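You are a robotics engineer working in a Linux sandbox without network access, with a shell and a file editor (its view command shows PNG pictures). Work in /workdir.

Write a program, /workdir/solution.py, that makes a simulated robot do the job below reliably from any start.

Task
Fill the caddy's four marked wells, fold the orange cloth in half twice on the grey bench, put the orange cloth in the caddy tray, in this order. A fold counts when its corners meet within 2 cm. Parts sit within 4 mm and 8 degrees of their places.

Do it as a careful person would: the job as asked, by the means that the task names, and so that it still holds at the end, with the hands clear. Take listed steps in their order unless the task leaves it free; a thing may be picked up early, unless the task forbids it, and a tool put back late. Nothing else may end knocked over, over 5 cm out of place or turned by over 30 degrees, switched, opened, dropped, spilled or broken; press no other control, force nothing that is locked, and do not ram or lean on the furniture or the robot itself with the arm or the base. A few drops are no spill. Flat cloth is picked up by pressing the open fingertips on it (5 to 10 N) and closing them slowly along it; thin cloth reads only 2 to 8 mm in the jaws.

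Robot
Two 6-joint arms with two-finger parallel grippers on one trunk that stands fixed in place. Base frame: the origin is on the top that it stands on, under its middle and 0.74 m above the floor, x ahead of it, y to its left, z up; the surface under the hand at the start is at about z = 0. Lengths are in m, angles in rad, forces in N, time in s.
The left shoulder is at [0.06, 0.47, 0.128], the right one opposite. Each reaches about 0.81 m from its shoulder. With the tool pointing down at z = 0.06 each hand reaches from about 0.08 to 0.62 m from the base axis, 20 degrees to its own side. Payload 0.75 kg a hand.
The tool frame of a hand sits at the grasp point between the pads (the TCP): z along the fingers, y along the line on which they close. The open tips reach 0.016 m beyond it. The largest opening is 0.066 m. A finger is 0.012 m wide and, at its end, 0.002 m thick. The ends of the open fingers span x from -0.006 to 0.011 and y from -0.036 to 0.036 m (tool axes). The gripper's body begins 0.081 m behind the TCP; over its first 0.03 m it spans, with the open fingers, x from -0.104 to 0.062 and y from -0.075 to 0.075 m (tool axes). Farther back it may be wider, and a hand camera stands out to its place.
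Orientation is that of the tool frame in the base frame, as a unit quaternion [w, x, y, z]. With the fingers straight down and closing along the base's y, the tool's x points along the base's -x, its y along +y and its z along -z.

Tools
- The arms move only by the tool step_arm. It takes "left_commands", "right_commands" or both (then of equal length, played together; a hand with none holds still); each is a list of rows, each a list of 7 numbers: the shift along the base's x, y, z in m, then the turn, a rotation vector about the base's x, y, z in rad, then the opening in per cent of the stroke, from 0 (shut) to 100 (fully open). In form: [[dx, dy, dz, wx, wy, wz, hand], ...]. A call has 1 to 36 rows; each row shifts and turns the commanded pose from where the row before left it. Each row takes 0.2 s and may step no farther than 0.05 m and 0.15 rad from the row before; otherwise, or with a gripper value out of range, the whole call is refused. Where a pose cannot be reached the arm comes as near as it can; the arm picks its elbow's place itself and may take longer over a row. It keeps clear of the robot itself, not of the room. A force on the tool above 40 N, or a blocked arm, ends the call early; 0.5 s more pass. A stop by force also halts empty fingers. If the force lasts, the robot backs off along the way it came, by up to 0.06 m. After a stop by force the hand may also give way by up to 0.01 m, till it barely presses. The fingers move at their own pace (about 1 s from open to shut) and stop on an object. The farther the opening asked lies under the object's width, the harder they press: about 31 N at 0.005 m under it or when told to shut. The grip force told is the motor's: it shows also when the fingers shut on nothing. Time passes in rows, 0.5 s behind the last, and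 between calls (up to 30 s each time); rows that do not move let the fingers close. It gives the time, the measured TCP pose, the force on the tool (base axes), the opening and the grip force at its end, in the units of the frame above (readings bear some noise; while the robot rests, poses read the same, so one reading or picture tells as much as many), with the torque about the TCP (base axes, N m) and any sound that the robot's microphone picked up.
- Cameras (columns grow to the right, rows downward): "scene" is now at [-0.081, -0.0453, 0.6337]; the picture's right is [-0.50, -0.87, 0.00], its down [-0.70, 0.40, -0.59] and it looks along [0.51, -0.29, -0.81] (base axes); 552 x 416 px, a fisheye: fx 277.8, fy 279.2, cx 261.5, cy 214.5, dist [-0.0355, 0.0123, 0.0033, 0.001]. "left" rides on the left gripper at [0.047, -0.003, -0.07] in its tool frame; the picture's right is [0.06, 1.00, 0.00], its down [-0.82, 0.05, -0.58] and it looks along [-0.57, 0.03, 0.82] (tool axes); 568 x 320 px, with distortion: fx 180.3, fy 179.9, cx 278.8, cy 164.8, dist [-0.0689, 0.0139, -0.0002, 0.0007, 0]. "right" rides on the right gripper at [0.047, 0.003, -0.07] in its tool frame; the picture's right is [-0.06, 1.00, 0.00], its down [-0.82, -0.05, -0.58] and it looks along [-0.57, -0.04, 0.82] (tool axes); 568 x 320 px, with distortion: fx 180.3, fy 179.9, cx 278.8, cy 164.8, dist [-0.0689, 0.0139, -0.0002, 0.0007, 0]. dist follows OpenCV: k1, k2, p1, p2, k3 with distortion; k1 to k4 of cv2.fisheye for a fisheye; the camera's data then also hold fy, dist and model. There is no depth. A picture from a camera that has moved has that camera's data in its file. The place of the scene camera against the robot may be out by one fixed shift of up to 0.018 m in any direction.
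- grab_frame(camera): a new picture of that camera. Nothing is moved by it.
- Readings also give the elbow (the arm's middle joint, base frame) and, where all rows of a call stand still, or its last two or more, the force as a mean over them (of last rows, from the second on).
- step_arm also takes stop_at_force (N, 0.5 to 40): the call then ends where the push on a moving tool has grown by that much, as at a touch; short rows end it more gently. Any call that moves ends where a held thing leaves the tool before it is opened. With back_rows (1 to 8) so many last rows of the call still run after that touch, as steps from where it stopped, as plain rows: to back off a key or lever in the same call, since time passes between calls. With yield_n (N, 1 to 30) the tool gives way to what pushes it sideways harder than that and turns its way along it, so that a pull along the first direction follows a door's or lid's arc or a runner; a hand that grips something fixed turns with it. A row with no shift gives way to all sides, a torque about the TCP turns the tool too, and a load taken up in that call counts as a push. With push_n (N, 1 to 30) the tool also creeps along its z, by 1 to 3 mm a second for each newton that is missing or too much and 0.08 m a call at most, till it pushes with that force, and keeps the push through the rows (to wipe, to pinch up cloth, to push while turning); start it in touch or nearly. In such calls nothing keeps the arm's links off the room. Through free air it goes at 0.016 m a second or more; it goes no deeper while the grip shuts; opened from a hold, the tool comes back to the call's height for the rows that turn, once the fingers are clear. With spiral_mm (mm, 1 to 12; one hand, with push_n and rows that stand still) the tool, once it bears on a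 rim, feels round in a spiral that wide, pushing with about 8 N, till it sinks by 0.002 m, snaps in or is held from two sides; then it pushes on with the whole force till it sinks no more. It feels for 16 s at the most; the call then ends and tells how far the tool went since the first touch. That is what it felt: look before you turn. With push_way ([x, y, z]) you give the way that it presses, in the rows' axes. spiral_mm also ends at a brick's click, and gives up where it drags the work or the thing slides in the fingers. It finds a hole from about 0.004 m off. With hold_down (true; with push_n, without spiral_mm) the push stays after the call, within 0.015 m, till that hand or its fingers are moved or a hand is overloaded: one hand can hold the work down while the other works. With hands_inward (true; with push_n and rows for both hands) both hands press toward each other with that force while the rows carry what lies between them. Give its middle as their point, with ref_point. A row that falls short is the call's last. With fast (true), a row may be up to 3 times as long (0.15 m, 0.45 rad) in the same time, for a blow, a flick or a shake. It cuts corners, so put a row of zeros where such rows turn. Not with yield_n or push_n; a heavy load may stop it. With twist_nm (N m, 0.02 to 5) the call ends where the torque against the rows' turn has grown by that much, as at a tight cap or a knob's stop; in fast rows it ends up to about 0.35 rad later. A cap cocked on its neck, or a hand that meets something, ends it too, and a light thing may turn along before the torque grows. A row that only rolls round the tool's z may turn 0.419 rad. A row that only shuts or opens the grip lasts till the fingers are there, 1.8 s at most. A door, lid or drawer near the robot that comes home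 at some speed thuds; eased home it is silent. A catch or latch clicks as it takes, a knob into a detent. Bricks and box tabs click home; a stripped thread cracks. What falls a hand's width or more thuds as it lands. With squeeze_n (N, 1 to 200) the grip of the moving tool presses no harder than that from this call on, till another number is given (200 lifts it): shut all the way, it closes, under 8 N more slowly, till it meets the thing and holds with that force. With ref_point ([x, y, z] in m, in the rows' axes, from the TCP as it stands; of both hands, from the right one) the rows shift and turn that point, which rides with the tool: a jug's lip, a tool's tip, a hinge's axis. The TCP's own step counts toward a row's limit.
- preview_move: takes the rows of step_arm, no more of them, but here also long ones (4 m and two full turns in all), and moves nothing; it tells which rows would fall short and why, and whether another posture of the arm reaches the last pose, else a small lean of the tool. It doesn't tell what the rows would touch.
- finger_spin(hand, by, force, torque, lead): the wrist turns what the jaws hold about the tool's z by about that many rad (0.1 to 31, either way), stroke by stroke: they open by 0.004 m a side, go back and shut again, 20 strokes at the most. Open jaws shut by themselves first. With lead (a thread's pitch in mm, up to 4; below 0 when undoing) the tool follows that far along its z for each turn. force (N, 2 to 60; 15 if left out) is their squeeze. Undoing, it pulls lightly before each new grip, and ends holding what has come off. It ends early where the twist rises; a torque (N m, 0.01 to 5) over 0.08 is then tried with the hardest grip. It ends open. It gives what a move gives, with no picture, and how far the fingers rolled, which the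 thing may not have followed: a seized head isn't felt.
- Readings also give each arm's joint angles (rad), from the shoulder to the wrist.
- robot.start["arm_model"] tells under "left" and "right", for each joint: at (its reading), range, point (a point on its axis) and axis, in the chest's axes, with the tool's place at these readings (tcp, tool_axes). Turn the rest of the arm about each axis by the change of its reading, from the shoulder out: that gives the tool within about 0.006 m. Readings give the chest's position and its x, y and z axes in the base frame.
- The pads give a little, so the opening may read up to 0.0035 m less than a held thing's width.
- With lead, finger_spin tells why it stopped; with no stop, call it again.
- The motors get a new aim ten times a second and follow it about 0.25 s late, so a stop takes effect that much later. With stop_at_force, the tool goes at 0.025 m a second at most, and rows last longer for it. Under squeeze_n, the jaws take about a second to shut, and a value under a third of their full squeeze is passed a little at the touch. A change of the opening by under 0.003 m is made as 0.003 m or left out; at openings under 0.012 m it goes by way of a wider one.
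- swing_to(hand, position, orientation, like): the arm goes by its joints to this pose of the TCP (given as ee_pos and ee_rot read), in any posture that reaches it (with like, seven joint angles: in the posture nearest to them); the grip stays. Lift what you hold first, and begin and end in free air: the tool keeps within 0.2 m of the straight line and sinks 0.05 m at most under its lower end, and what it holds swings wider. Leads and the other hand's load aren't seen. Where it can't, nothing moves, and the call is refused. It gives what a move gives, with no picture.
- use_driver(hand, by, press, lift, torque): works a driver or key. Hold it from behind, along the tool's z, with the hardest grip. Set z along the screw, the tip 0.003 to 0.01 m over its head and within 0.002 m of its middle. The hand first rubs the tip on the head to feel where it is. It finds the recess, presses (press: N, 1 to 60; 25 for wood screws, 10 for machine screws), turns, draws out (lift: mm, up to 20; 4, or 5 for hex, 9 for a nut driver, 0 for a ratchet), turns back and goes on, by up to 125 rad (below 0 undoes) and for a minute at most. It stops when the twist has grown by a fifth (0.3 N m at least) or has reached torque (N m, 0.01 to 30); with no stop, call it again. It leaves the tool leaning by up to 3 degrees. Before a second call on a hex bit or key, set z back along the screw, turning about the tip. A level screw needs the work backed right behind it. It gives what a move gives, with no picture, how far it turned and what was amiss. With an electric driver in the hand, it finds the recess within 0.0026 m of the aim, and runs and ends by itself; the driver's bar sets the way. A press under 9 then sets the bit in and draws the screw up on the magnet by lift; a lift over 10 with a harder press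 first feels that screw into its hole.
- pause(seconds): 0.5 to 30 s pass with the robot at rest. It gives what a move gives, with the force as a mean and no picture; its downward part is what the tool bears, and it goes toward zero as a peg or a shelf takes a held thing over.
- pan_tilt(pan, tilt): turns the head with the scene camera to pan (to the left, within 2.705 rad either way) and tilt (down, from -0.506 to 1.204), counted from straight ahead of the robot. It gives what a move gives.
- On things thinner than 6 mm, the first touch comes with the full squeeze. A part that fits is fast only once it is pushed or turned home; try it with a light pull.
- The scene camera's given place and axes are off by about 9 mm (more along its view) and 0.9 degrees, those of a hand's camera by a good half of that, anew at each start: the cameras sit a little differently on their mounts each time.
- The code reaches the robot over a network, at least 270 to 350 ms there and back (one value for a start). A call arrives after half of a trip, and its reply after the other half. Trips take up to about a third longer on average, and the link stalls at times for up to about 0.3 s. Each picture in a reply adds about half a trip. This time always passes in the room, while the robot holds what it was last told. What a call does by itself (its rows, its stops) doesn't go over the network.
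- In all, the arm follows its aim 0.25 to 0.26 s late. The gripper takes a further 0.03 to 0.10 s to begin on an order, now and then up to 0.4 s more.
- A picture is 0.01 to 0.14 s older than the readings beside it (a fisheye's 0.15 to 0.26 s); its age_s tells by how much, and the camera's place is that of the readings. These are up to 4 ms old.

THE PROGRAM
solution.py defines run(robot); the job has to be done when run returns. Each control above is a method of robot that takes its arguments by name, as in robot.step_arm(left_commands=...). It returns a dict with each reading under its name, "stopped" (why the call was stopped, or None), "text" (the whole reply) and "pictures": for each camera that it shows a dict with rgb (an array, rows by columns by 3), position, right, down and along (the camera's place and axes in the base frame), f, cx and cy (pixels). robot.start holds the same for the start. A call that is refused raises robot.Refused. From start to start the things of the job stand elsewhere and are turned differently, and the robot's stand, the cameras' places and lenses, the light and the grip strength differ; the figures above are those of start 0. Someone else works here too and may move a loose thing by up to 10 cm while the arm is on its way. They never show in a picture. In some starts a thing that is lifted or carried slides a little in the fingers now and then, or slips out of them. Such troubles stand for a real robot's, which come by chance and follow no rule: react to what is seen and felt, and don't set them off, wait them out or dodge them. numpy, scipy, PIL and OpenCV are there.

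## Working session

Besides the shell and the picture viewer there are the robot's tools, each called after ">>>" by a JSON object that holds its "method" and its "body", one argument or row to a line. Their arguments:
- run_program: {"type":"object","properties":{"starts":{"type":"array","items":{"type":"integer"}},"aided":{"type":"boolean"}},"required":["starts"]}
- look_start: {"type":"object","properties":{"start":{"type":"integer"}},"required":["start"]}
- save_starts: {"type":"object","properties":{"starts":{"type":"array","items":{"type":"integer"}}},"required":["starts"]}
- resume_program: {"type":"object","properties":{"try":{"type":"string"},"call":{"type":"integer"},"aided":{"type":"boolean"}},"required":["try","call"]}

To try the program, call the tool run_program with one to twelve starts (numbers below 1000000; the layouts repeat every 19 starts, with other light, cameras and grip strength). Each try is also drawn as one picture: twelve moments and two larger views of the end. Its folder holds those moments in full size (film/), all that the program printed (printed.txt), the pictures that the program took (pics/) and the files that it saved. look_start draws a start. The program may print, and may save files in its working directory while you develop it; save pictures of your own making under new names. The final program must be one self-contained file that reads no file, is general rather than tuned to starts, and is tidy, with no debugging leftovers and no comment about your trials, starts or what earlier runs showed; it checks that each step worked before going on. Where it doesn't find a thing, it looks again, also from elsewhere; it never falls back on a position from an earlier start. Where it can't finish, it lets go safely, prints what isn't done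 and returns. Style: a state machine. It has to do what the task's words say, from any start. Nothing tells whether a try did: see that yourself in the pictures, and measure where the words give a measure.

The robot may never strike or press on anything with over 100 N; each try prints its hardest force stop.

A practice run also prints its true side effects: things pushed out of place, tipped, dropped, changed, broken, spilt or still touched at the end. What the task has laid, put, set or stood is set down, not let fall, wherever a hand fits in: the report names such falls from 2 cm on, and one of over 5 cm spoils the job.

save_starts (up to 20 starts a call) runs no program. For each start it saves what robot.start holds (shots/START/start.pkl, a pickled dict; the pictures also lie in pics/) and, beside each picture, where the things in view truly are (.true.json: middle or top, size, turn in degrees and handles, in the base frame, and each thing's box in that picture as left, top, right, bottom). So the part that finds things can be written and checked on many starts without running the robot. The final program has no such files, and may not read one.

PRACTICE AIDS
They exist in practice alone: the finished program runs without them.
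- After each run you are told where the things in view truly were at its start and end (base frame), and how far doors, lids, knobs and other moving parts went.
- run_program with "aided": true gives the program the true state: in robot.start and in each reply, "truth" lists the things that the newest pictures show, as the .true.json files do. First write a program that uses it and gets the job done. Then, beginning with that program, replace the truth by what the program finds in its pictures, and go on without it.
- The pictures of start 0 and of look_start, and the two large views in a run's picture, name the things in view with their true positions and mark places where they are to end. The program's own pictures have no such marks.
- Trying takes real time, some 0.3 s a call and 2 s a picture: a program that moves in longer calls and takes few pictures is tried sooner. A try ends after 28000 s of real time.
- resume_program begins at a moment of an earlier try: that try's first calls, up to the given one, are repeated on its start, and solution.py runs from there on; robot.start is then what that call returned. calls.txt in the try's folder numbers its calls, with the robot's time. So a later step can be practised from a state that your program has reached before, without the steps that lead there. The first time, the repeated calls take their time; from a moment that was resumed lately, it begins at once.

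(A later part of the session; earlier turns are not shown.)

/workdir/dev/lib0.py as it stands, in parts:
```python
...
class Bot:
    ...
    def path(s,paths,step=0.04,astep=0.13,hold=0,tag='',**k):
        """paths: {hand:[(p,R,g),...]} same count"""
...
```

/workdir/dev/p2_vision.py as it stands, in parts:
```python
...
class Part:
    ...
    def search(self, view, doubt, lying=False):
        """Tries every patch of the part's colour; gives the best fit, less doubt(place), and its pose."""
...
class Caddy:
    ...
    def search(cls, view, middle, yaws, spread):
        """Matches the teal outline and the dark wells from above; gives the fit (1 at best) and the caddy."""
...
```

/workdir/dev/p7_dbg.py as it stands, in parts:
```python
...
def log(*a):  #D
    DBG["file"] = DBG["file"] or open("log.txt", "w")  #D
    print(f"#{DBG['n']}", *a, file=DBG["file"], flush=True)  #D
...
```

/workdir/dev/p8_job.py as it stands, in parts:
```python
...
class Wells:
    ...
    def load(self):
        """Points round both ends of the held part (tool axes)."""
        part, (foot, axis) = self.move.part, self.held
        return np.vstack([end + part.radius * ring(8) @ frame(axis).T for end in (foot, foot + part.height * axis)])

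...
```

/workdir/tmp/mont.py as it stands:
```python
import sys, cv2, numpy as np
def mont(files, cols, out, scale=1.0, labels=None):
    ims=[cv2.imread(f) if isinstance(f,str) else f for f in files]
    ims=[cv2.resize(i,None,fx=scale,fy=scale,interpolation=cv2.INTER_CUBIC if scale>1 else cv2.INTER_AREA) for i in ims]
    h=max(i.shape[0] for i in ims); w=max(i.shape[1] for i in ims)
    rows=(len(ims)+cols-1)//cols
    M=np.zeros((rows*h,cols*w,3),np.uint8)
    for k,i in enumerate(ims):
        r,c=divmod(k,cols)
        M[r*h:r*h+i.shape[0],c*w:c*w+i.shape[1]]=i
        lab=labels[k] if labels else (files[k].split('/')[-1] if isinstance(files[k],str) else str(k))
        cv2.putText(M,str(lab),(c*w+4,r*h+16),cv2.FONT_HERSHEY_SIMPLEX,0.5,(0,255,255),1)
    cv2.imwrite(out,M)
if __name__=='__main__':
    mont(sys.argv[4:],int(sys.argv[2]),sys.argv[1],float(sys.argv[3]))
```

```bash
cd /workdir; for s in 0 18; do grep -E " T " runs/021_start$s/log.txt | tail -17 | tr -s ' ' | cut -c1-110; done; python tmp/mont.py tmp/a.png 4 0.7 $(ls runs/021_start0/w0*.jpg | head -12) $(ls runs/021_start18/w0*.jpg | head -12)
```

```text
#245 T LAID 1 fast [248 247 277] 0.86 0.037 [ 507 -100 25] [496 147 23] [248 158 2] [ 260 -119 1]
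#247 T short 1 0.54 0.066 [289 -98 56] [297 148 55] [248 157 3] [ 258 -119 1]
#250 T down 0.49 0.025 [ 258 -120 14] [247 156 13] [242 156 3] [ 256 -120 1]
#259 T FOLD1 0.5 0.018 [ 262 -122 6] [243 153 4] [242 156 2] [ 254 -120 1]
#266 T touch 0.5 0.018 [ 262 -122 6] [243 152 4] [243 155 2] [ 254 -120 1]
#267 T closed 0.47 0.018 [ 264 -112 4] [260 162 4] [262 165 3] [ 255 -110 1]
#269 T lifted 0.46 0.035 [ 266 -111 3] [262 159 8] [256 166 4] [ 256 -109 1]
#271 T top2 0.29 0.131 [ 265 -111 3] [279 47 92] [321 80 93] [ 256 -109 1]
#274 T short2 0.23 0.074 [ 265 -111 4] [273 -43 47] [316 -15 22] [ 256 -109 1]
#277 T down2 0.21 0.041 [ 261 -113 4] [273 -90 36] [307 -37 14] [ 256 -109 1]
#284 T FOLD2 0.22 0.042 [ 257 -112 2] [ 256 -109 19] [292 -34 16] [ 255 -109 1]
#291 T touch 0.23 0.04 [ 259 -112 3] [ 262 -111 20] [290 -37 20] [ 256 -108 1]
#292 T closed 0.21 0.039 [ 263 -113 3] [ 269 -114 18] [304 -35 10] [ 260 -109 1]
#294 T lifted 0.21 0.062 [ 259 -111 3] [ 264 -104 26] [300 -25 15] [ 257 -108 1]
#296 T hang3 0.21 0.199 [ 281 -128 7] [ 329 -165 156] [ 347 -111 156] [ 270 -104 2]
#299 T down3 0.35 0.057 [ 319 -137 6] [ 338 -348 32] [ 380 -282 40] [ 319 -139 8]
#306 T END 0.36 0.047 [ 319 -138 5] [ 335 -353 11] [ 375 -283 44] [ 319 -139 8]
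#219 T LAID 1 slow [246 261 273] 0.89 0.037 [ 505 -111 32] [ 244 -103 1] [258 170 11] [504 151 22]
#221 T short 1 0.51 0.069 [ 289 -113 63] [ 243 -102 1] [257 169 11] [287 154 58]
#224 T down 0.49 0.034 [ 243 -101 30] [ 243 -102 1] [257 169 11] [257 168 17]
#233 T FOLD1 0.5 0.019 [234 -89 19] [ 243 -102 1] [255 170 9] [270 169 3]
#240 T touch 0.49 0.018 [231 -91 13] [ 243 -102 1] [256 171 11] [268 168 3]
#241 T closed 0.45 0.024 [234 -75 13] [246 -86 1] [270 173 12] [296 170 4]
#243 T lifted 0.46 0.037 [235 -74 13] [246 -84 1] [249 162 12] [297 161 3]
#245 T top2 0.34 0.129 [235 -73 14] [246 -84 1] [228 129 2] [304 45 85]
#248 T short2 0.29 0.07 [235 -74 14] [246 -84 1] [214 73 1] [308 -37 24]
#251 T down2 0.26 0.034 [235 -74 14] [245 -85 1] [226 62 1] [302 -63 4]
#258 T FOLD2 0.26 0.034 [236 -75 14] [245 -85 1] [232 60 1] [298 -60 6]
#265 T touch 0.26 0.028 [237 -75 12] [248 -85 1] [233 59 1] [301 -57 8]
#266 T closed 0.25 0.032 [240 -78 10] [252 -86 1] [232 59 1] [298 -58 15]
#268 T lifted 0.25 0.053 [237 -76 10] [248 -85 1] [232 60 1] [288 -54 14]
#270 T hang3 0.2 0.199 [283 -99 13] [280 -99 1] [ 272 -173 76] [ 353 -172 157]
#273 T down3 0.34 0.064 [ 268 -210 7] [ 294 -134 1] [ 292 -281 34] [ 375 -349 23]
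#280 T END 0.35 0.062 [ 268 -211 7] [ 293 -136 1] [ 293 -281 34] [ 374 -338 18]
```

View /workdir/tmp/a.png

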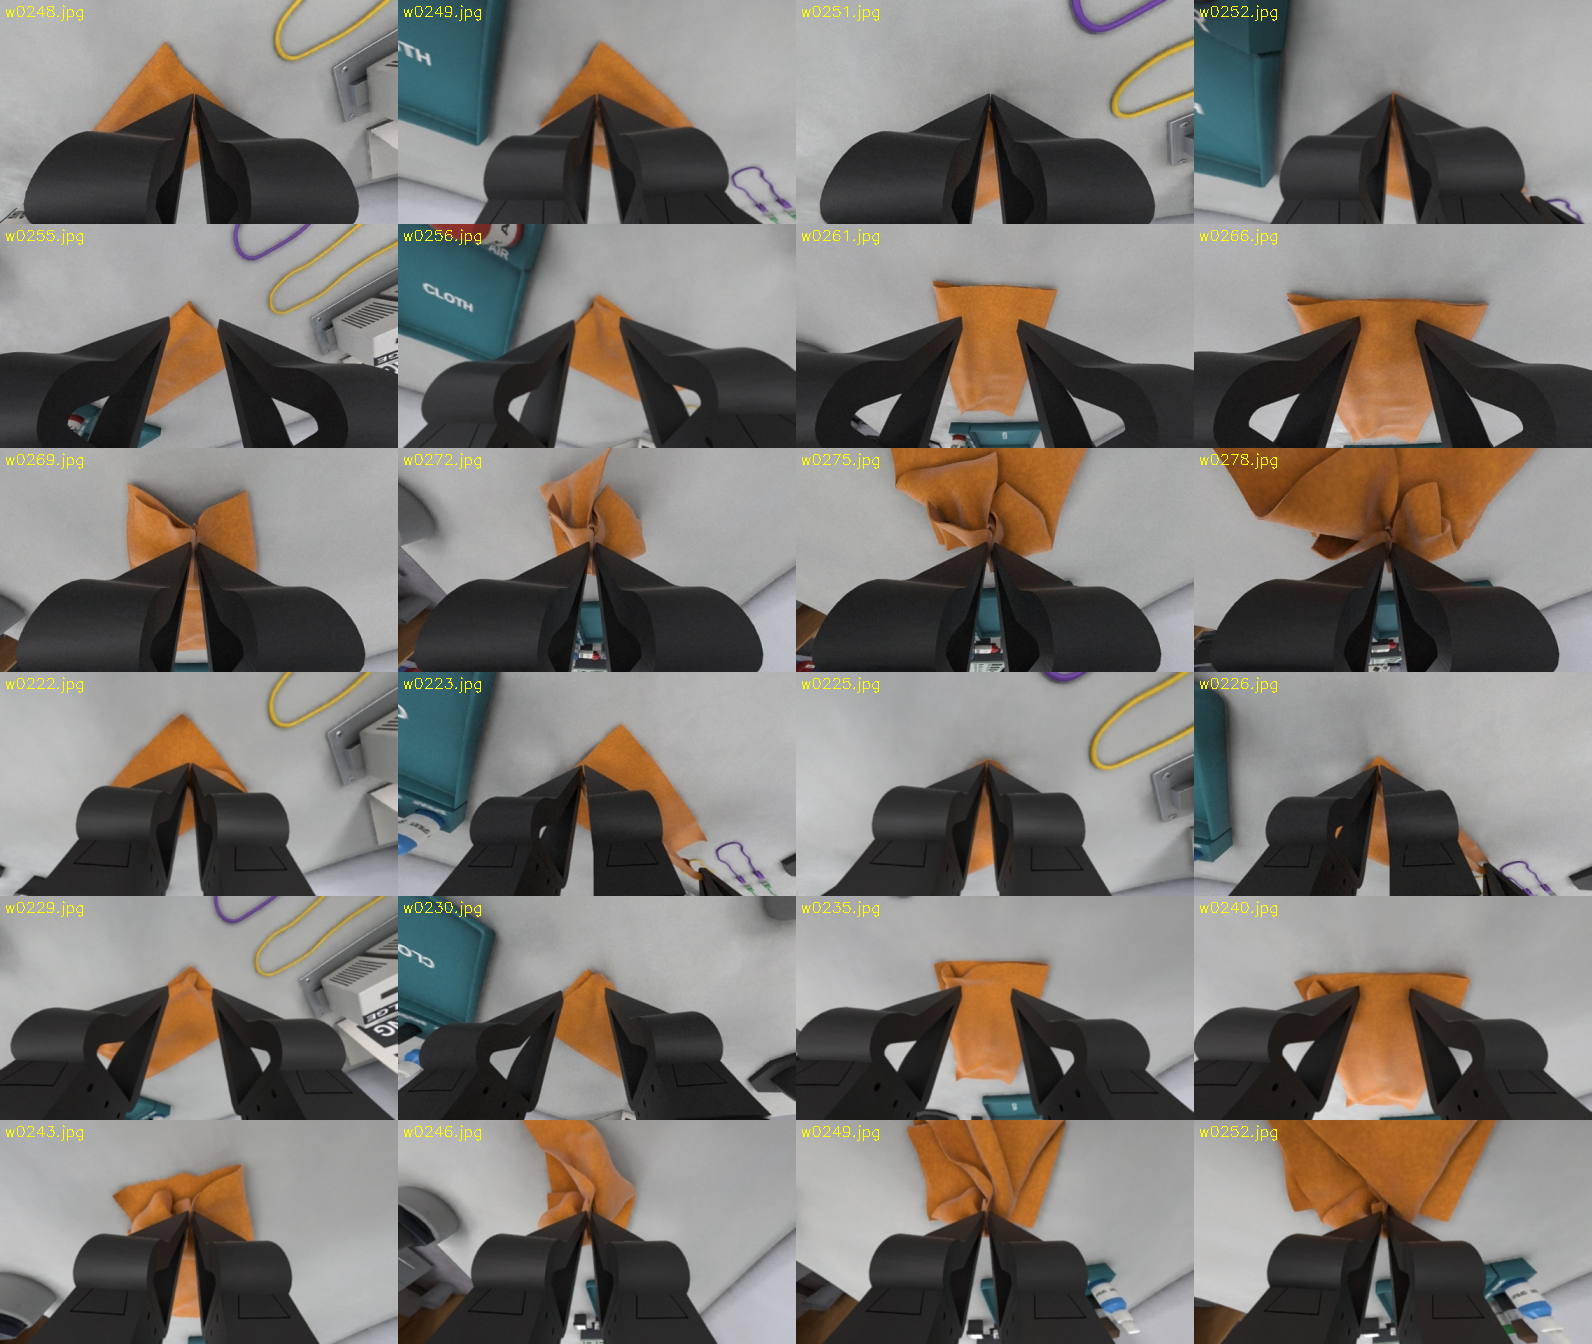

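```bash
cd /workdir; cat > tmp/rounds.py <<'E'
import sys,glob,cv2,re,numpy as np
sys.path.insert(0,'/workdir/tmp')
from mont import mont
pre,cols,scale=sys.argv[1],int(sys.argv[2]),float(sys.argv[3]); fs=[];lb=[]
for s in sys.argv[4:]:
    r=f'/workdir/runs/{pre}_start{s}'; L=open(r+'/log.txt').read()
    f=sorted(glob.glob(r+'/s0*.jpg'))[:cols]
    for x in f:
        im=cv2.imread(x); n=int(x[-8:-4]); px=lambda p:(int(210-(p[1]-.12)/.72*420),int(210-(p[0]-.36)/.72*420))
        m=re.search(rf'#{n} DRAG.*?\[([^]]*)\].*\[([^]]*)\]',L)
        if m: cv2.arrowedLine(im,px(np.array(m[1].replace(',',' ').split(),float)),px(np.array(m[2].replace(',',' ').split(),float)),(0,0,255),1,tipLength=0.05)
        fs.append(im[:390,30:390])
    fs+=[np.zeros((390,360,3),np.uint8)]*(cols-len(f)); lb+=[f'{s}:{x[-7:-4]}' for x in f]+['']*(cols-len(f))
mont(fs,cols*(2 if cols<5 else 1),'/workdir/tmp/a.png',scale,lb)
E
python tmp/rounds.py 021 4 0.6 0 1 2 4 5 6 9 10 11 12 16 18; grep -A6 "SPIRAL" runs/021_start5/log.txt | cut -c1-200 | head -3;  grep -h -A14 SPIRAL runs/021_start*/log.txt | grep -E "OFFSET"; python - <<'E'
import pickle
f=open('/workdir/runs/021_start5/data.pkl','rb')
while True:
    d=pickle.load(f)
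    if 'spiral_mm' in d['k']: print(d['r']['stopped'], d['r']['text'][-420:]); break
E
```

```text
#99 SPIRAL t: 193.8
left_ee_pos: [0.2176, 0.5009, 0.2653]
left_ee_rot: [0.01, 0.0, 1.0, -0.002]
#122 OFFSET [ -5.7   0.6 -21.6] [-1.6  0.1]
#77 OFFSET [  0.4   1.8 -25.3] [ 1.4 -1.7]
#108 OFFSET [-4.3  1.7 -1.9] [ 0.5 -1.2]
#126 OFFSET [ -0.4   0.8 -22.6] [ 1.4 -1.8]
#100 OFFSET [  0.1  -0.8 -22.8] [-0.1 -1.1]
None _gap: 0.0264
right_finger_force: 32.6
right_joint angles: [0.398, 0.581, 0.0, 1.302, 0.176, 1.068, -0.728]
right_elbow: [0.2579, -0.3869, 0.346]
right joints allow a turn about the tool's z of: [3.665, -2.269]
the right tool went since the first touch: [-0.0038, 0.0002, 0.0]
chest position: [-0.0002, 0.0, 0.128]
chest axes: [[1.0, 0.0, 0.0002], [0.0, 1.0, -0.0001], [-0.0002, 0.0001, 1.0]]
head pan, tilt: [0.0, 0.998]
```

View /workdir/tmp/a.png

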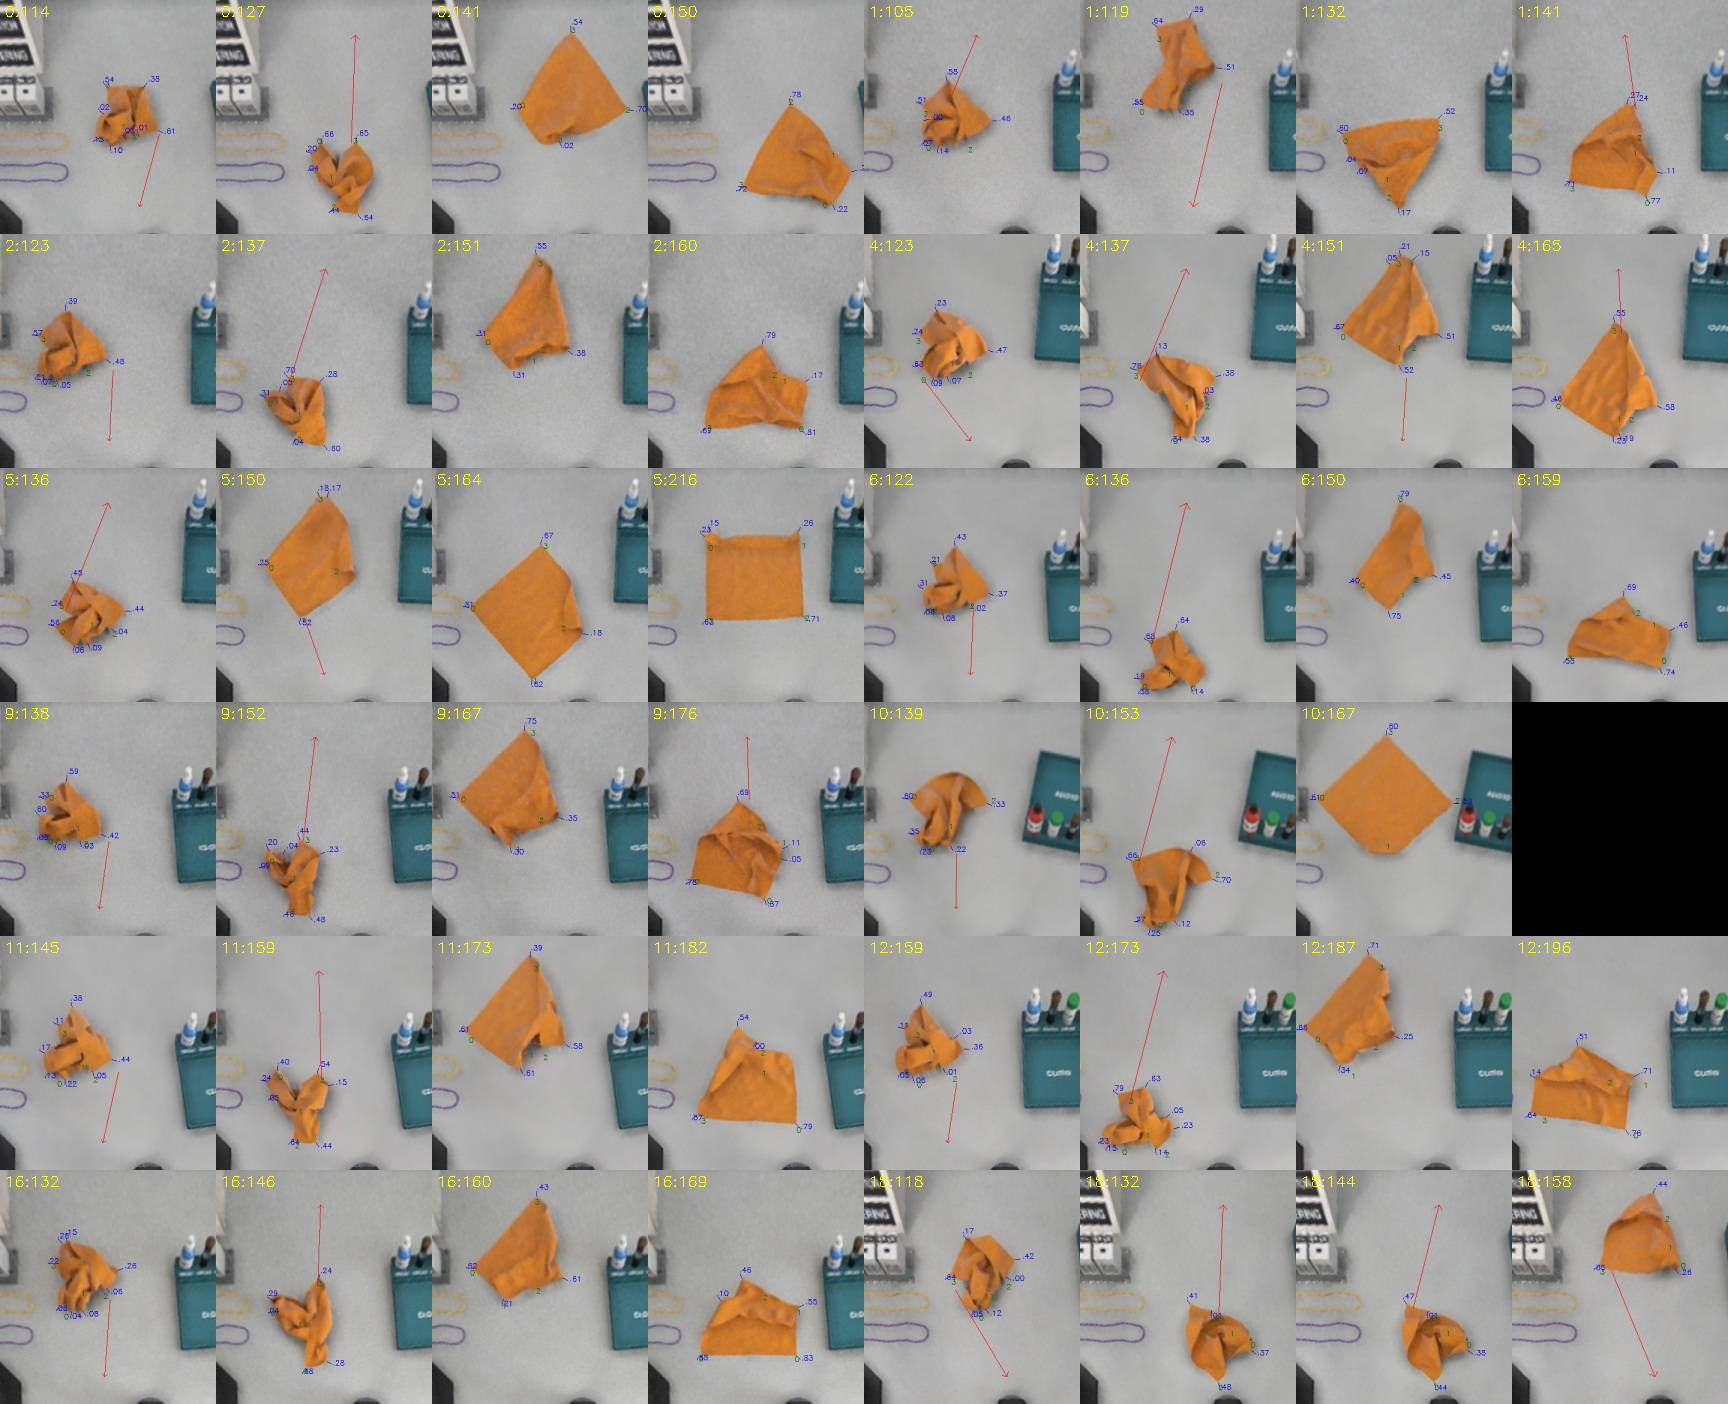

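```bash
cd /workdir; wc -l dev/*.py; cat dev/build.sh; cat dev/p1_base.py
```

```text
    28 dev/e1.py
    33 dev/e2.py
   116 dev/lib0.py
   225 dev/p1_base.py
   338 dev/p2_vision.py
   205 dev/p3_arms.py
    68 dev/p4_parts.py
    85 dev/p5_cloth.py
    37 dev/p7_dbg.py
   421 dev/p8_job.py
   202 dev/p9_fold.py
    15 dev/x_drop.py
   223 dev/x_fold.py
    63 dev/x_pinch.py
  2059 total
#!/bin/bash
# build.sh [final]
cd /workdir
if [ "$1" = final ]; then for f in dev/p[1-9]_*.py; do case $f in *dbg*) continue;; esac; grep -v '  #D$' $f; [ $f != dev/p8_job.py ] && echo; done > solution.py
else for f in dev/p[1-9]_*.py $1; do cat $f; echo; done > solution.py; fi
python -c "import solution" && wc -l solution.py
"""Fill the caddy's wells, fold the cloth twice and lay it in the caddy's tray."""
from collections import Counter, namedtuple
from itertools import permutations, product

import cv2
import numpy as np
from scipy.ndimage import gaussian_filter1d, maximum_filter1d
from scipy.spatial.transform import Rotation

# ---------------------------------------------------------------- geometry

UP = np.array([0.0, 0.0, 1.0])
HANDS = ("left", "right")
SHOULDER = {"left": np.array([0.06, 0.47, 0.128]), "right": np.array([0.06, -0.47, 0.128])}
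UPPER_ARM, FOREARM, WRIST_TO_TCP = 0.3059, 0.3, 0.2
SLACK = np.array([0.015, 0.045, 0.03, 0.012, 0.018, 0.016])     # more than friction lets each joint trail by
STROKE = 0.066
TIP = np.array([0.003, 0.0, 0.016])         # middle of the fingertips, tool axes
WALL_X, TALL = 0.72, 0.5
POLE = np.array([[0.0, 0.0, 0.045, TALL]])  # the head's pole as an obstacle: x, y, radius, top


def first(pair):
    return pair[0]


def unit(v):
    return v / (np.linalg.norm(v, axis=-1, keepdims=True) + 1e-12)


def wrap(angle):
    return (angle + np.pi) % (2 * np.pi) - np.pi


def level(v, z=0.0):
    """The same place on the bench, at height z."""
    return np.array([v[0], v[1], z])


def way(angle):
    return np.array([np.cos(angle), np.sin(angle), 0.0])


def bearing(v):
    return np.arctan2(v[1], v[0])


def turn(rotvec):
    return Rotation.from_rotvec(rotvec).as_matrix()


def turn_between(start, end):
    return Rotation.from_matrix(end @ start.T).as_rotvec()


def tool_axes(yaw, lean=0.0, toward=None):
    """Fingers down, the camera facing along yaw, then the fingers leant toward a bearing."""
    toward = yaw if toward is None else toward
    return turn(lean * way(toward - np.pi / 2)) @ turn(yaw * UP) @ np.diag([-1.0, 1.0, -1.0])


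def other_hand(hand):
    return HANDS[1 - HANDS.index(hand)]


def outward(hand, point):
    return bearing(point - SHOULDER[hand])


def reachable(hand, point, axes, span=0.585):
    """Whether the arm holds this pose elbow-up, clear of its joint limits and of a straight wrist."""
    wrist = point - WRIST_TO_TCP * axes[:, 2] - SHOULDER[hand]
    reach = np.linalg.norm(wrist)
    if not 0.17 < reach < span:
        return False
    slope = np.arctan2(np.hypot(wrist[0], wrist[1]), wrist[2])
    fore = slope + np.arccos((FOREARM ** 2 + reach ** 2 - UPPER_ARM ** 2) / (2 * FOREARM * reach))
    m = (turn(bearing(wrist) * UP) @ turn([0, fore, 0])).T @ axes
    roll, pitch, spin = np.arctan2(m[1, 2], m[0, 2]), np.arccos(m[2, 2]), np.arctan2(m[2, 1], -m[2, 0])
    return abs(bearing(wrist)) < 2.2 and abs(roll) < 1.5 and 0.25 < pitch < 2.1 and abs(spin) < 2.85


def within_reach(hand, point, axes):
    """The pose, with the fingers leant outward as far as the arm needs to get to the point."""
    out = point - SHOULDER[hand]
    for _ in range(30):
        if np.linalg.norm(out - WRIST_TO_TCP * axes[:, 2]) > 0.592:
            axes = turn(0.04 * np.cross(axes[:, 2], unit(out))) @ axes
    return point, axes


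# ---------------------------------------------------------------- pictures

# hue range in degrees, least saturation, range of brightness (the bench has 1)
COLOURS = {
    "teal": (178, 201, 0.25, 0.0, 1.2),
    "blue": (203, 222, 0.30, 0.3, 1.6),
    "green": (115, 155, 0.30, 0.25, 1.4),
    "red": (-10, 13, 0.35, 0.3, 1.5),
    "brown": (12, 40, 0.22, 0.15, 0.66),
    "orange": (16, 38, 0.30, 0.15, 2.0),
}


class View:
    """One picture with its camera model; the colours are balanced so that the bench is white."""

    def __init__(self, shot):
        self.origin = np.array(shot["position"], float)
        self.axes = np.array([shot["right"], shot["down"], shot["along"]], float)
        self.focal = np.array([shot["f"], shot["fy"]])
        self.centre = np.array([shot["cx"], shot["cy"]])
        self.dist = np.array(shot["dist"], float)
        self.fisheye = shot["model"] == "fisheye"
        rgb = np.asarray(shot["rgb"], np.float32)
        self.height, self.width = rgb.shape[:2]
        some = rgb[::3, ::3].reshape(-1, 3)
        top = some.max(1)
        grey = some[(top > 90) & (top < 250) & (some.min(1) > 0.68 * top)]
        self.rgb = rgb / (np.median(grey, 0) if len(grey) > 50 else np.float32(170))
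        self.hue, self.sat, self.val = cv2.split(
            cv2.cvtColor(cv2.GaussianBlur(self.rgb, (0, 0), 0.8), cv2.COLOR_RGB2HSV))
        self.free = np.ones((self.height, self.width), bool)        # pixels that nothing known covers

    def mask(self, colour, strict=1.0):
        if colour == "white":
            return (self.sat < 0.2) & (self.val > 0.55)
        if colour == "black":
            return (self.sat < 0.3) & (self.val < 0.5)
        low, high, sat, dark, bright = COLOURS[colour]
        tinted = ((self.hue - low) % 360 < high - low) & (self.sat > strict * sat)
        return tinted & (self.val > dark) & (self.val < bright)

    def project(self, points):
        local = (np.asarray(points) - self.origin) @ self.axes.T
        xy = local[..., :2] / np.maximum(local[..., 2:], 1e-3)
        r2 = (xy ** 2).sum(-1, keepdims=True)
        k = self.dist
        if self.fisheye:
            r = np.sqrt(r2) + 1e-9
            t = np.arctan(r)
            xy = xy * t * np.polyval([*k[::-1], 1.0], t * t) / r
        else:
            r2 = np.minimum(r2, 6.0)
            skew = 2 * xy * (xy @ k[[3, 2]])[..., None] + r2 * k[[3, 2]]
            xy = xy * (1 + r2 * (k[0] + r2 * (k[1] + r2 * k[4]))) + skew
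        return xy * self.focal + self.centre

    def rays(self, pixels):
        pixels = np.asarray(pixels, float).reshape(-1, 1, 2)
        matrix = np.diag([*self.focal, 1.0])
        matrix[:2, 2] = self.centre
        undo = cv2.fisheye.undistortPoints if self.fisheye else cv2.undistortPoints
        xy = undo(pixels, matrix, self.dist).reshape(-1, 2)
        return unit(np.c_[xy, np.ones(len(xy))] @ self.axes)

    def on_plane(self, pixels, z=0.0):
        rays = self.rays(pixels)
        return self.origin + rays * ((z - self.origin[2]) / np.minimum(rays[:, 2:], -0.05))

    def inside(self, pixels, margin=2):
        return ((pixels >= margin) & (pixels < np.array([self.width, self.height]) - 1 - margin)).all(-1)

    def sample(self, image, pixels):
        """Values of an image at a two-dimensional array of pixel positions; 0 beyond the picture."""
        pixels = np.asarray(pixels, np.float32)
        return cv2.remap(image.astype(np.float32), pixels[..., 0], pixels[..., 1], cv2.INTER_LINEAR)

    def holds(self, mask, pixels):
        return self.sample(mask, pixels[None])[0] > 0.5

    def snap(self, signal, pixels, normals, reach):
        """Moves each pixel along its normal to where the signal falls most steeply; also gives that fall."""
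        steps = np.arange(-reach - 1.0, reach + 1.25, 0.5)
        along = normals[:, ::-1] * [1, -1]
        lines = pixels[:, None] + steps[:, None] * normals[:, None]
        profile = sum(self.sample(signal, lines + side * along[:, None]) for side in (-1, 0, 1)) / 3
        fall = profile[:, :-3] - profile[:, 3:]
        fall = np.linalg.norm(fall, axis=-1) if fall.ndim == 3 else fall
        middle = steps[:-3] + 0.75
        best = (fall * (1 - 0.4 * (middle / reach) ** 2))[:, 1:-1].argmax(1) + 1
        before, peak, after = (fall[np.arange(len(best)), best + i] for i in (-1, 0, 1))
        shift = np.clip(0.5 * (after - before) / np.maximum(2 * peak - before - after, 1e-6), -1, 1)
        return pixels + (middle[best] + 0.5 * shift)[:, None] * normals, peak

    def normals(self, points, tangents, away):
        """Picture normals of edges through points, on the side to which away points."""
        pixels = self.project(points)
        normals = unit(self.project(points + 1e-3 * tangents) - pixels)[:, ::-1] * [1, -1]
        side = ((self.project(points + 1e-3 * away) - pixels) * normals).sum(1, keepdims=True)
        return pixels, normals * np.where(side < 0, -1, 1)


class Plan:
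    """A square grid over a level plane, onto which pictures are laid out as seen from above."""

    def __init__(self, middle, half, cell, z=0.0):
        self.cell, self.size = cell, 2 * int(half / cell) + 1
        self.corner = np.array(middle[:2]) - cell * (self.size // 2)
        grid = np.stack(np.meshgrid(*[np.arange(self.size)] * 2), -1)
        self.points = np.dstack([self.place(grid), np.full(grid.shape[:2], z)])

    def place(self, cells):
        return self.corner + np.asarray(cells) * self.cell

    def cells(self, points):
        return (np.asarray(points)[..., :2] - self.corner) / self.cell

    def lay(self, view, image):
        return view.sample(image, view.project(self.points))

    def fill(self, polygon):
        image = np.zeros((self.size, self.size), np.uint8)
        return cv2.fillPoly(image, [np.int32(np.round(16 * self.cells(polygon)))], 1, shift=4)


def hull(points):
    return cv2.convexHull(np.float32(points)[:, :2].copy())[:, 0].astype(float)


def ring(count, start=0.0, end=2 * np.pi):
    angles = start + (np.arange(count) + 0.5) * (end - start) / count
    return np.c_[np.cos(angles), np.sin(angles), np.zeros(count)]
```

```bash
cd /workdir; cat dev/p3_arms.py
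```

```text
# ---------------------------------------------------------------- the robot

class Setback(Exception):
    """A step did not go as planned."""


class Arms:
    """Moves the soft arms to absolute poses, closing the loop on their readings, and takes pictures."""

    def __init__(self, robot):
        self.robot, self.reply = robot, robot.start
        self.pose, self.opening, self.mount, self.offsets = {}, {}, {}, {}
        self.take(robot.start)
        self.aim = dict(self.pose)
        for hand in HANDS:
            tcp, axes = self.pose[hand]
            view = View(robot.start["pictures"][hand])
            self.opening[hand] = STROKE if self.gap(hand) > 0.05 else 0.0
            self.mount[hand] = ((view.origin - tcp) @ axes, view.axes @ axes)
            self.offsets[hand] = [finger_offset(view, tcp, axes, self.gap(hand))]

    def take(self, reply):
        self.reply = reply
        for hand in HANDS:
            w, x, y, z = reply[hand + "_ee_rot"]
            self.pose[hand] = (np.array(reply[hand + "_ee_pos"], float), Rotation.from_quat([x, y, z, w]).as_matrix())

    def gap(self, hand):
        return self.reply[hand + "_finger_gap"]

    def squeeze(self, hand):
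        return self.reply[hand + "_finger_force"]

    def point(self, hand, local):
        tcp, axes = self.pose[hand]
        return tcp + axes @ local

    def play(self, rows, **options):
        """Plays rows of (shift, turn, opening in m); a stop that was not asked for is a setback."""
        for begin in range(0, len(next(iter(rows.values()))), 36):
            commands = {hand + "_commands": [[*map(float, row[:6]), float(np.clip(100 * row[6] / STROKE, 0, 100))]
                                             for row in rows[hand][begin:begin + 36]] for hand in rows}
            self.take(self.robot.step_arm(**commands, **options))
            if self.reply["stopped"]:
                log("STOP", self.reply["stopped"])  #D
                self.aim.update({hand: self.pose[hand] for hand in rows})
                if "spiral_mm" in options:
                    return
                raise Setback(self.reply["stopped"])

    def move(self, paths, step=0.04, trust=0.5, rest=0, **options):
        """Runs each hand through its list of poses. The share trust of the present lag is taken to last."""
        rows = {hand: [] for hand in paths}
        for hand in paths:
            (aim, axes), (tcp, read) = self.aim[hand], self.pose[hand]
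            self.aim[hand] = (aim + trust * (tcp - aim), turn(trust * turn_between(axes, read)) @ axes)
        for goals in zip(*paths.values()):
            goals = [within_reach(hand, *goal) for hand, goal in zip(paths, goals)]
            legs = {hand: np.r_[goal - self.aim[hand][0], turn_between(self.aim[hand][1], axes)]
                    for hand, (goal, axes) in zip(paths, goals)}
            count = 1 + int(max(max(np.linalg.norm(leg[:3]) / step, np.linalg.norm(leg[3:]) / 0.14)
                                for leg in legs.values()))
            for hand, goal in zip(paths, goals):
                rows[hand] += [np.r_[legs[hand] / count, self.opening[hand]]] * count
                self.aim[hand] = goal
        for hand in paths:
            rows[hand] += [np.r_[np.zeros(6), self.opening[hand]]] * rest
        self.play(rows, **options)
        for hand in paths: log("   move", hand, self.aim[hand][0], "lag", (1000 * (self.pose[hand][0] - self.aim[hand][0])).round(1), np.degrees(turn_between(self.aim[hand][1], self.pose[hand][1])).round(1), "F", self.reply[hand + "_wrist_force"], self.gap(hand), self.squeeze(hand))  #D
        if any(np.linalg.norm(self.aim[hand][0] - self.pose[hand][0]) > 0.05 for hand in paths):
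            log(self.reply["text"])  #D
            self.aim.update({hand: self.pose[hand] for hand in paths})
            raise Setback("the arm fell short of its aim")

    def shift(self, shifts, step=0.04, **options):
        """Shifts the command of each hand by so much, whatever its lag."""
        self.move({hand: [(self.aim[hand][0] + by, self.aim[hand][1])] for hand, by in shifts.items()},
                  step=step, trust=0.0, **options)

    def jacobian(self, hand):
        """The shift and turn of the tool (rows) for a turn of each joint (columns)."""
        (tcp, axes), elbow = self.pose[hand], np.array(self.reply[hand + "_elbow"])
        wrist = tcp - WRIST_TO_TCP * axes[:, 2]
        fore, across = unit(wrist - elbow), way(outward(hand, wrist) + np.pi / 2)
        joints = ((UP, SHOULDER[hand]), (across, SHOULDER[hand]), (across, elbow),
                  (fore, wrist), (unit(np.cross(fore, axes[:, 2])), wrist), (axes[:, 2], wrist))
        return np.array([np.r_[np.cross(axis, tcp - point), axis] for axis, point in joints]).T

    def run_up(self, hand, by):
        """Poses to the command shifted by so much, with each joint arriving the way it turns when the tool sinks."""
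        jacobian, (aim, axes) = self.jacobian(hand), self.aim[hand]
        sides = np.sign(np.linalg.lstsq(jacobian, np.r_[-UP, 0, 0, 0], rcond=None)[0] + [0.2, 9, 0, 0.1, 0, 0.1])
        back = -jacobian @ (sides * SLACK)
        return [(aim + by + back[:3], turn(back[3:]) @ axes)] * 2 + [(aim + by, axes)]

    def settle(self, goals, local, tolerance, tries=3, run_up=False):
        """Nudges the hands until the point local (tool axes) of each reads at its goal.

        A run-up takes the play out of the joints, so that the hand can go on straight down from there."""
        for attempt in range(tries):
            misses = {hand: goal - self.point(hand, local) for hand, goal in goals.items()}
            log("   settle", [(1000 * m).round(1) for m in misses.values()])  #D
            if all(np.linalg.norm(miss / tolerance) < 1 for miss in misses.values()) and (attempt or not run_up):
                return
            misses = {hand: miss * min(1, 0.02 / np.linalg.norm(miss)) for hand, miss in misses.items()}
            if run_up:
                self.move({hand: self.run_up(hand, miss) for hand, miss in misses.items()}, 0.014, 0.0)
            else:
                self.shift(misses, 0.008)

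    def grip(self, openings, rows=1):
        """Changes the openings over so many rows."""
        self.work_jaws({hand: np.linspace(self.opening[hand], goal, rows + 1)[1:] for hand, goal in openings.items()})

    def work_jaws(self, ramps, **options):
        """Takes the jaws of each hand through a series of openings."""
        self.opening.update({hand: ramp[-1] for hand, ramp in ramps.items()})
        self.play({hand: [np.r_[np.zeros(6), opening] for opening in (*ramp, ramp[-1])]
                   for hand, ramp in ramps.items()}, **options)
        for hand in ramps: log("   grip", hand, self.gap(hand), self.squeeze(hand), self.pose[hand][0], self.reply[hand + "_wrist_force"])  #D

    def touch(self, hands, force):
        """Lets the hands sink until they press down with that force."""
        for _ in range(12):
            before = {hand: self.pose[hand][0][2] for hand in hands}
            self.press({hand: [self.opening[hand]] * 3 for hand in hands}, force)
            if all(before[hand] - self.pose[hand][0][2] < 0.003 for hand in hands):
                return
        raise Setback("the hand found nothing to rest on")

    def press(self, ramps, force, **options):
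        """Works the jaws while the hands keep pressing down."""
        try:
            self.work_jaws(ramps, push_n=force, push_way=[0, 0, -1], **options)
        finally:
            for hand in ramps:
                self.aim[hand] = (self.pose[hand][0] - (0 if self.reply["stopped"] else 0.008) * UP, self.aim[hand][1])

    def look(self, camera):
        """A picture; that of a hand has its mounting error taken out and the fingers marked."""
        view = View(self.robot.grab_frame(camera=camera)["pictures"][camera])
        if camera in HANDS:
            place, facing = self.mount[camera]
            axes = Rotation.from_matrix(view.axes.T @ facing).as_matrix()
            tcp, offsets = view.origin - axes @ place, self.offsets[camera]
            self.pose[camera] = (tcp, axes)
            if len(offsets) < 3 and self.gap(camera) > STROKE - 0.001:
                offsets.append(finger_offset(view, tcp, axes, self.gap(camera)))
                log("offsets", offsets)  #D
            view.origin = view.origin - axes @ max(offsets, key=lambda offset: offset[1])[0]
            view.free = ~finger_cover(view, tcp, axes, self.gap(camera))
        return view

    def head(self, pan, tilt):
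        self.take(self.robot.pan_tilt(pan=pan, tilt=tilt))


# ---------------------------------------------------------------- room for the hands

def hand_points(gap):
    """Points on the outside of a gripper with its camera (tool axes)."""
    sections = [(0.016, -0.002, 0.008, 0.002), (0.002, -0.008, 0.013, 0.007), (-0.012, -0.012, 0.016, 0.011),
                (-0.026, -0.016, 0.019, 0.016), (-0.04, -0.02, 0.023, 0.021), (-0.053, -0.024, 0.03, 0.034),
                (-0.07, -0.024, 0.03, 0.04)]
    fingers = [[x, side * (gap / 2 + y), z] for z, back, front, thick in sections
               for x in (back, front) for y in (0, thick) for side in (-1, 1)]
    body = [[x, y, -0.085] for x in np.linspace(-0.104, 0.062, 8) for y in np.linspace(-0.075, 0.075, 7)
            if x > -0.05 or abs(y) < 0.03]
    camera = [[x, y, z] for x, z in ((0.035, -0.06), (0.05, -0.062), (0.066, -0.08)) for y in (-0.022, 0, 0.022)]
    return np.array(fingers + body + camera)


def clearance(points, obstacles):
    """Least distance of points from the bench's back wall and from obstacles, rows of (x, y, radius, top)."""
    beside = np.linalg.norm(points[:, None, :2] - obstacles[:, :2], axis=2) - obstacles[:, 2]
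    above = points[:, 2:] - obstacles[:, 3]
    apart = np.where((beside > 0) & (above > 0), np.hypot(beside, above), np.maximum(beside, above))
    return min(apart.min(), WALL_X - points[:, 0].max())


def apart(left, right, margin=0.035):
    """Whether the two grippers keep clear of each other in these poses."""
    a, b = (tcp + hand_points(STROKE) @ axes.T for tcp, axes in (left, right))
    return np.linalg.norm(a[:, None] - b, axis=2).min() > margin


def spin_of(hand, pose):
    """How far the hand is turned from having its camera on the shoulder's side."""
    return wrap(bearing(np.cross(pose[1][:, 1], UP)) - outward(hand, pose[0]))


def route(hand, start, goal, points, obstacles, margin=0.025):
    """Poses up, across and down that keep points (tool axes) clear of the obstacles and the wrist within its roll."""
    stops = [start, goal]
    if abs(spin_of(hand, start) - spin_of(hand, goal)) > 2.2:
        middle = (start[0] + goal[0]) / 2
        stops.insert(1, (middle, tool_axes(outward(hand, middle), 0.3)))
    sweep = np.vstack([a[0] + t * (b[0] - a[0]) + points @ (turn(t * turn_between(a[1], b[1])) @ a[1]).T
                       for a, b in zip(stops, stops[1:]) for t in np.linspace(0, 1, 14)])
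    lift = max(0.0, margin - sweep[:, 2].min())
    for obstacle in obstacles[obstacles[:, 3] < TALL]:
        near = np.linalg.norm(sweep[:, :2] - obstacle[:2], axis=1) < obstacle[2] + margin
        lift = max(lift, obstacle[3] + margin - sweep[near, 2].min(initial=1.0))
    return [(point + lift * UP, axes) for point, axes in stops] + [goal]
```

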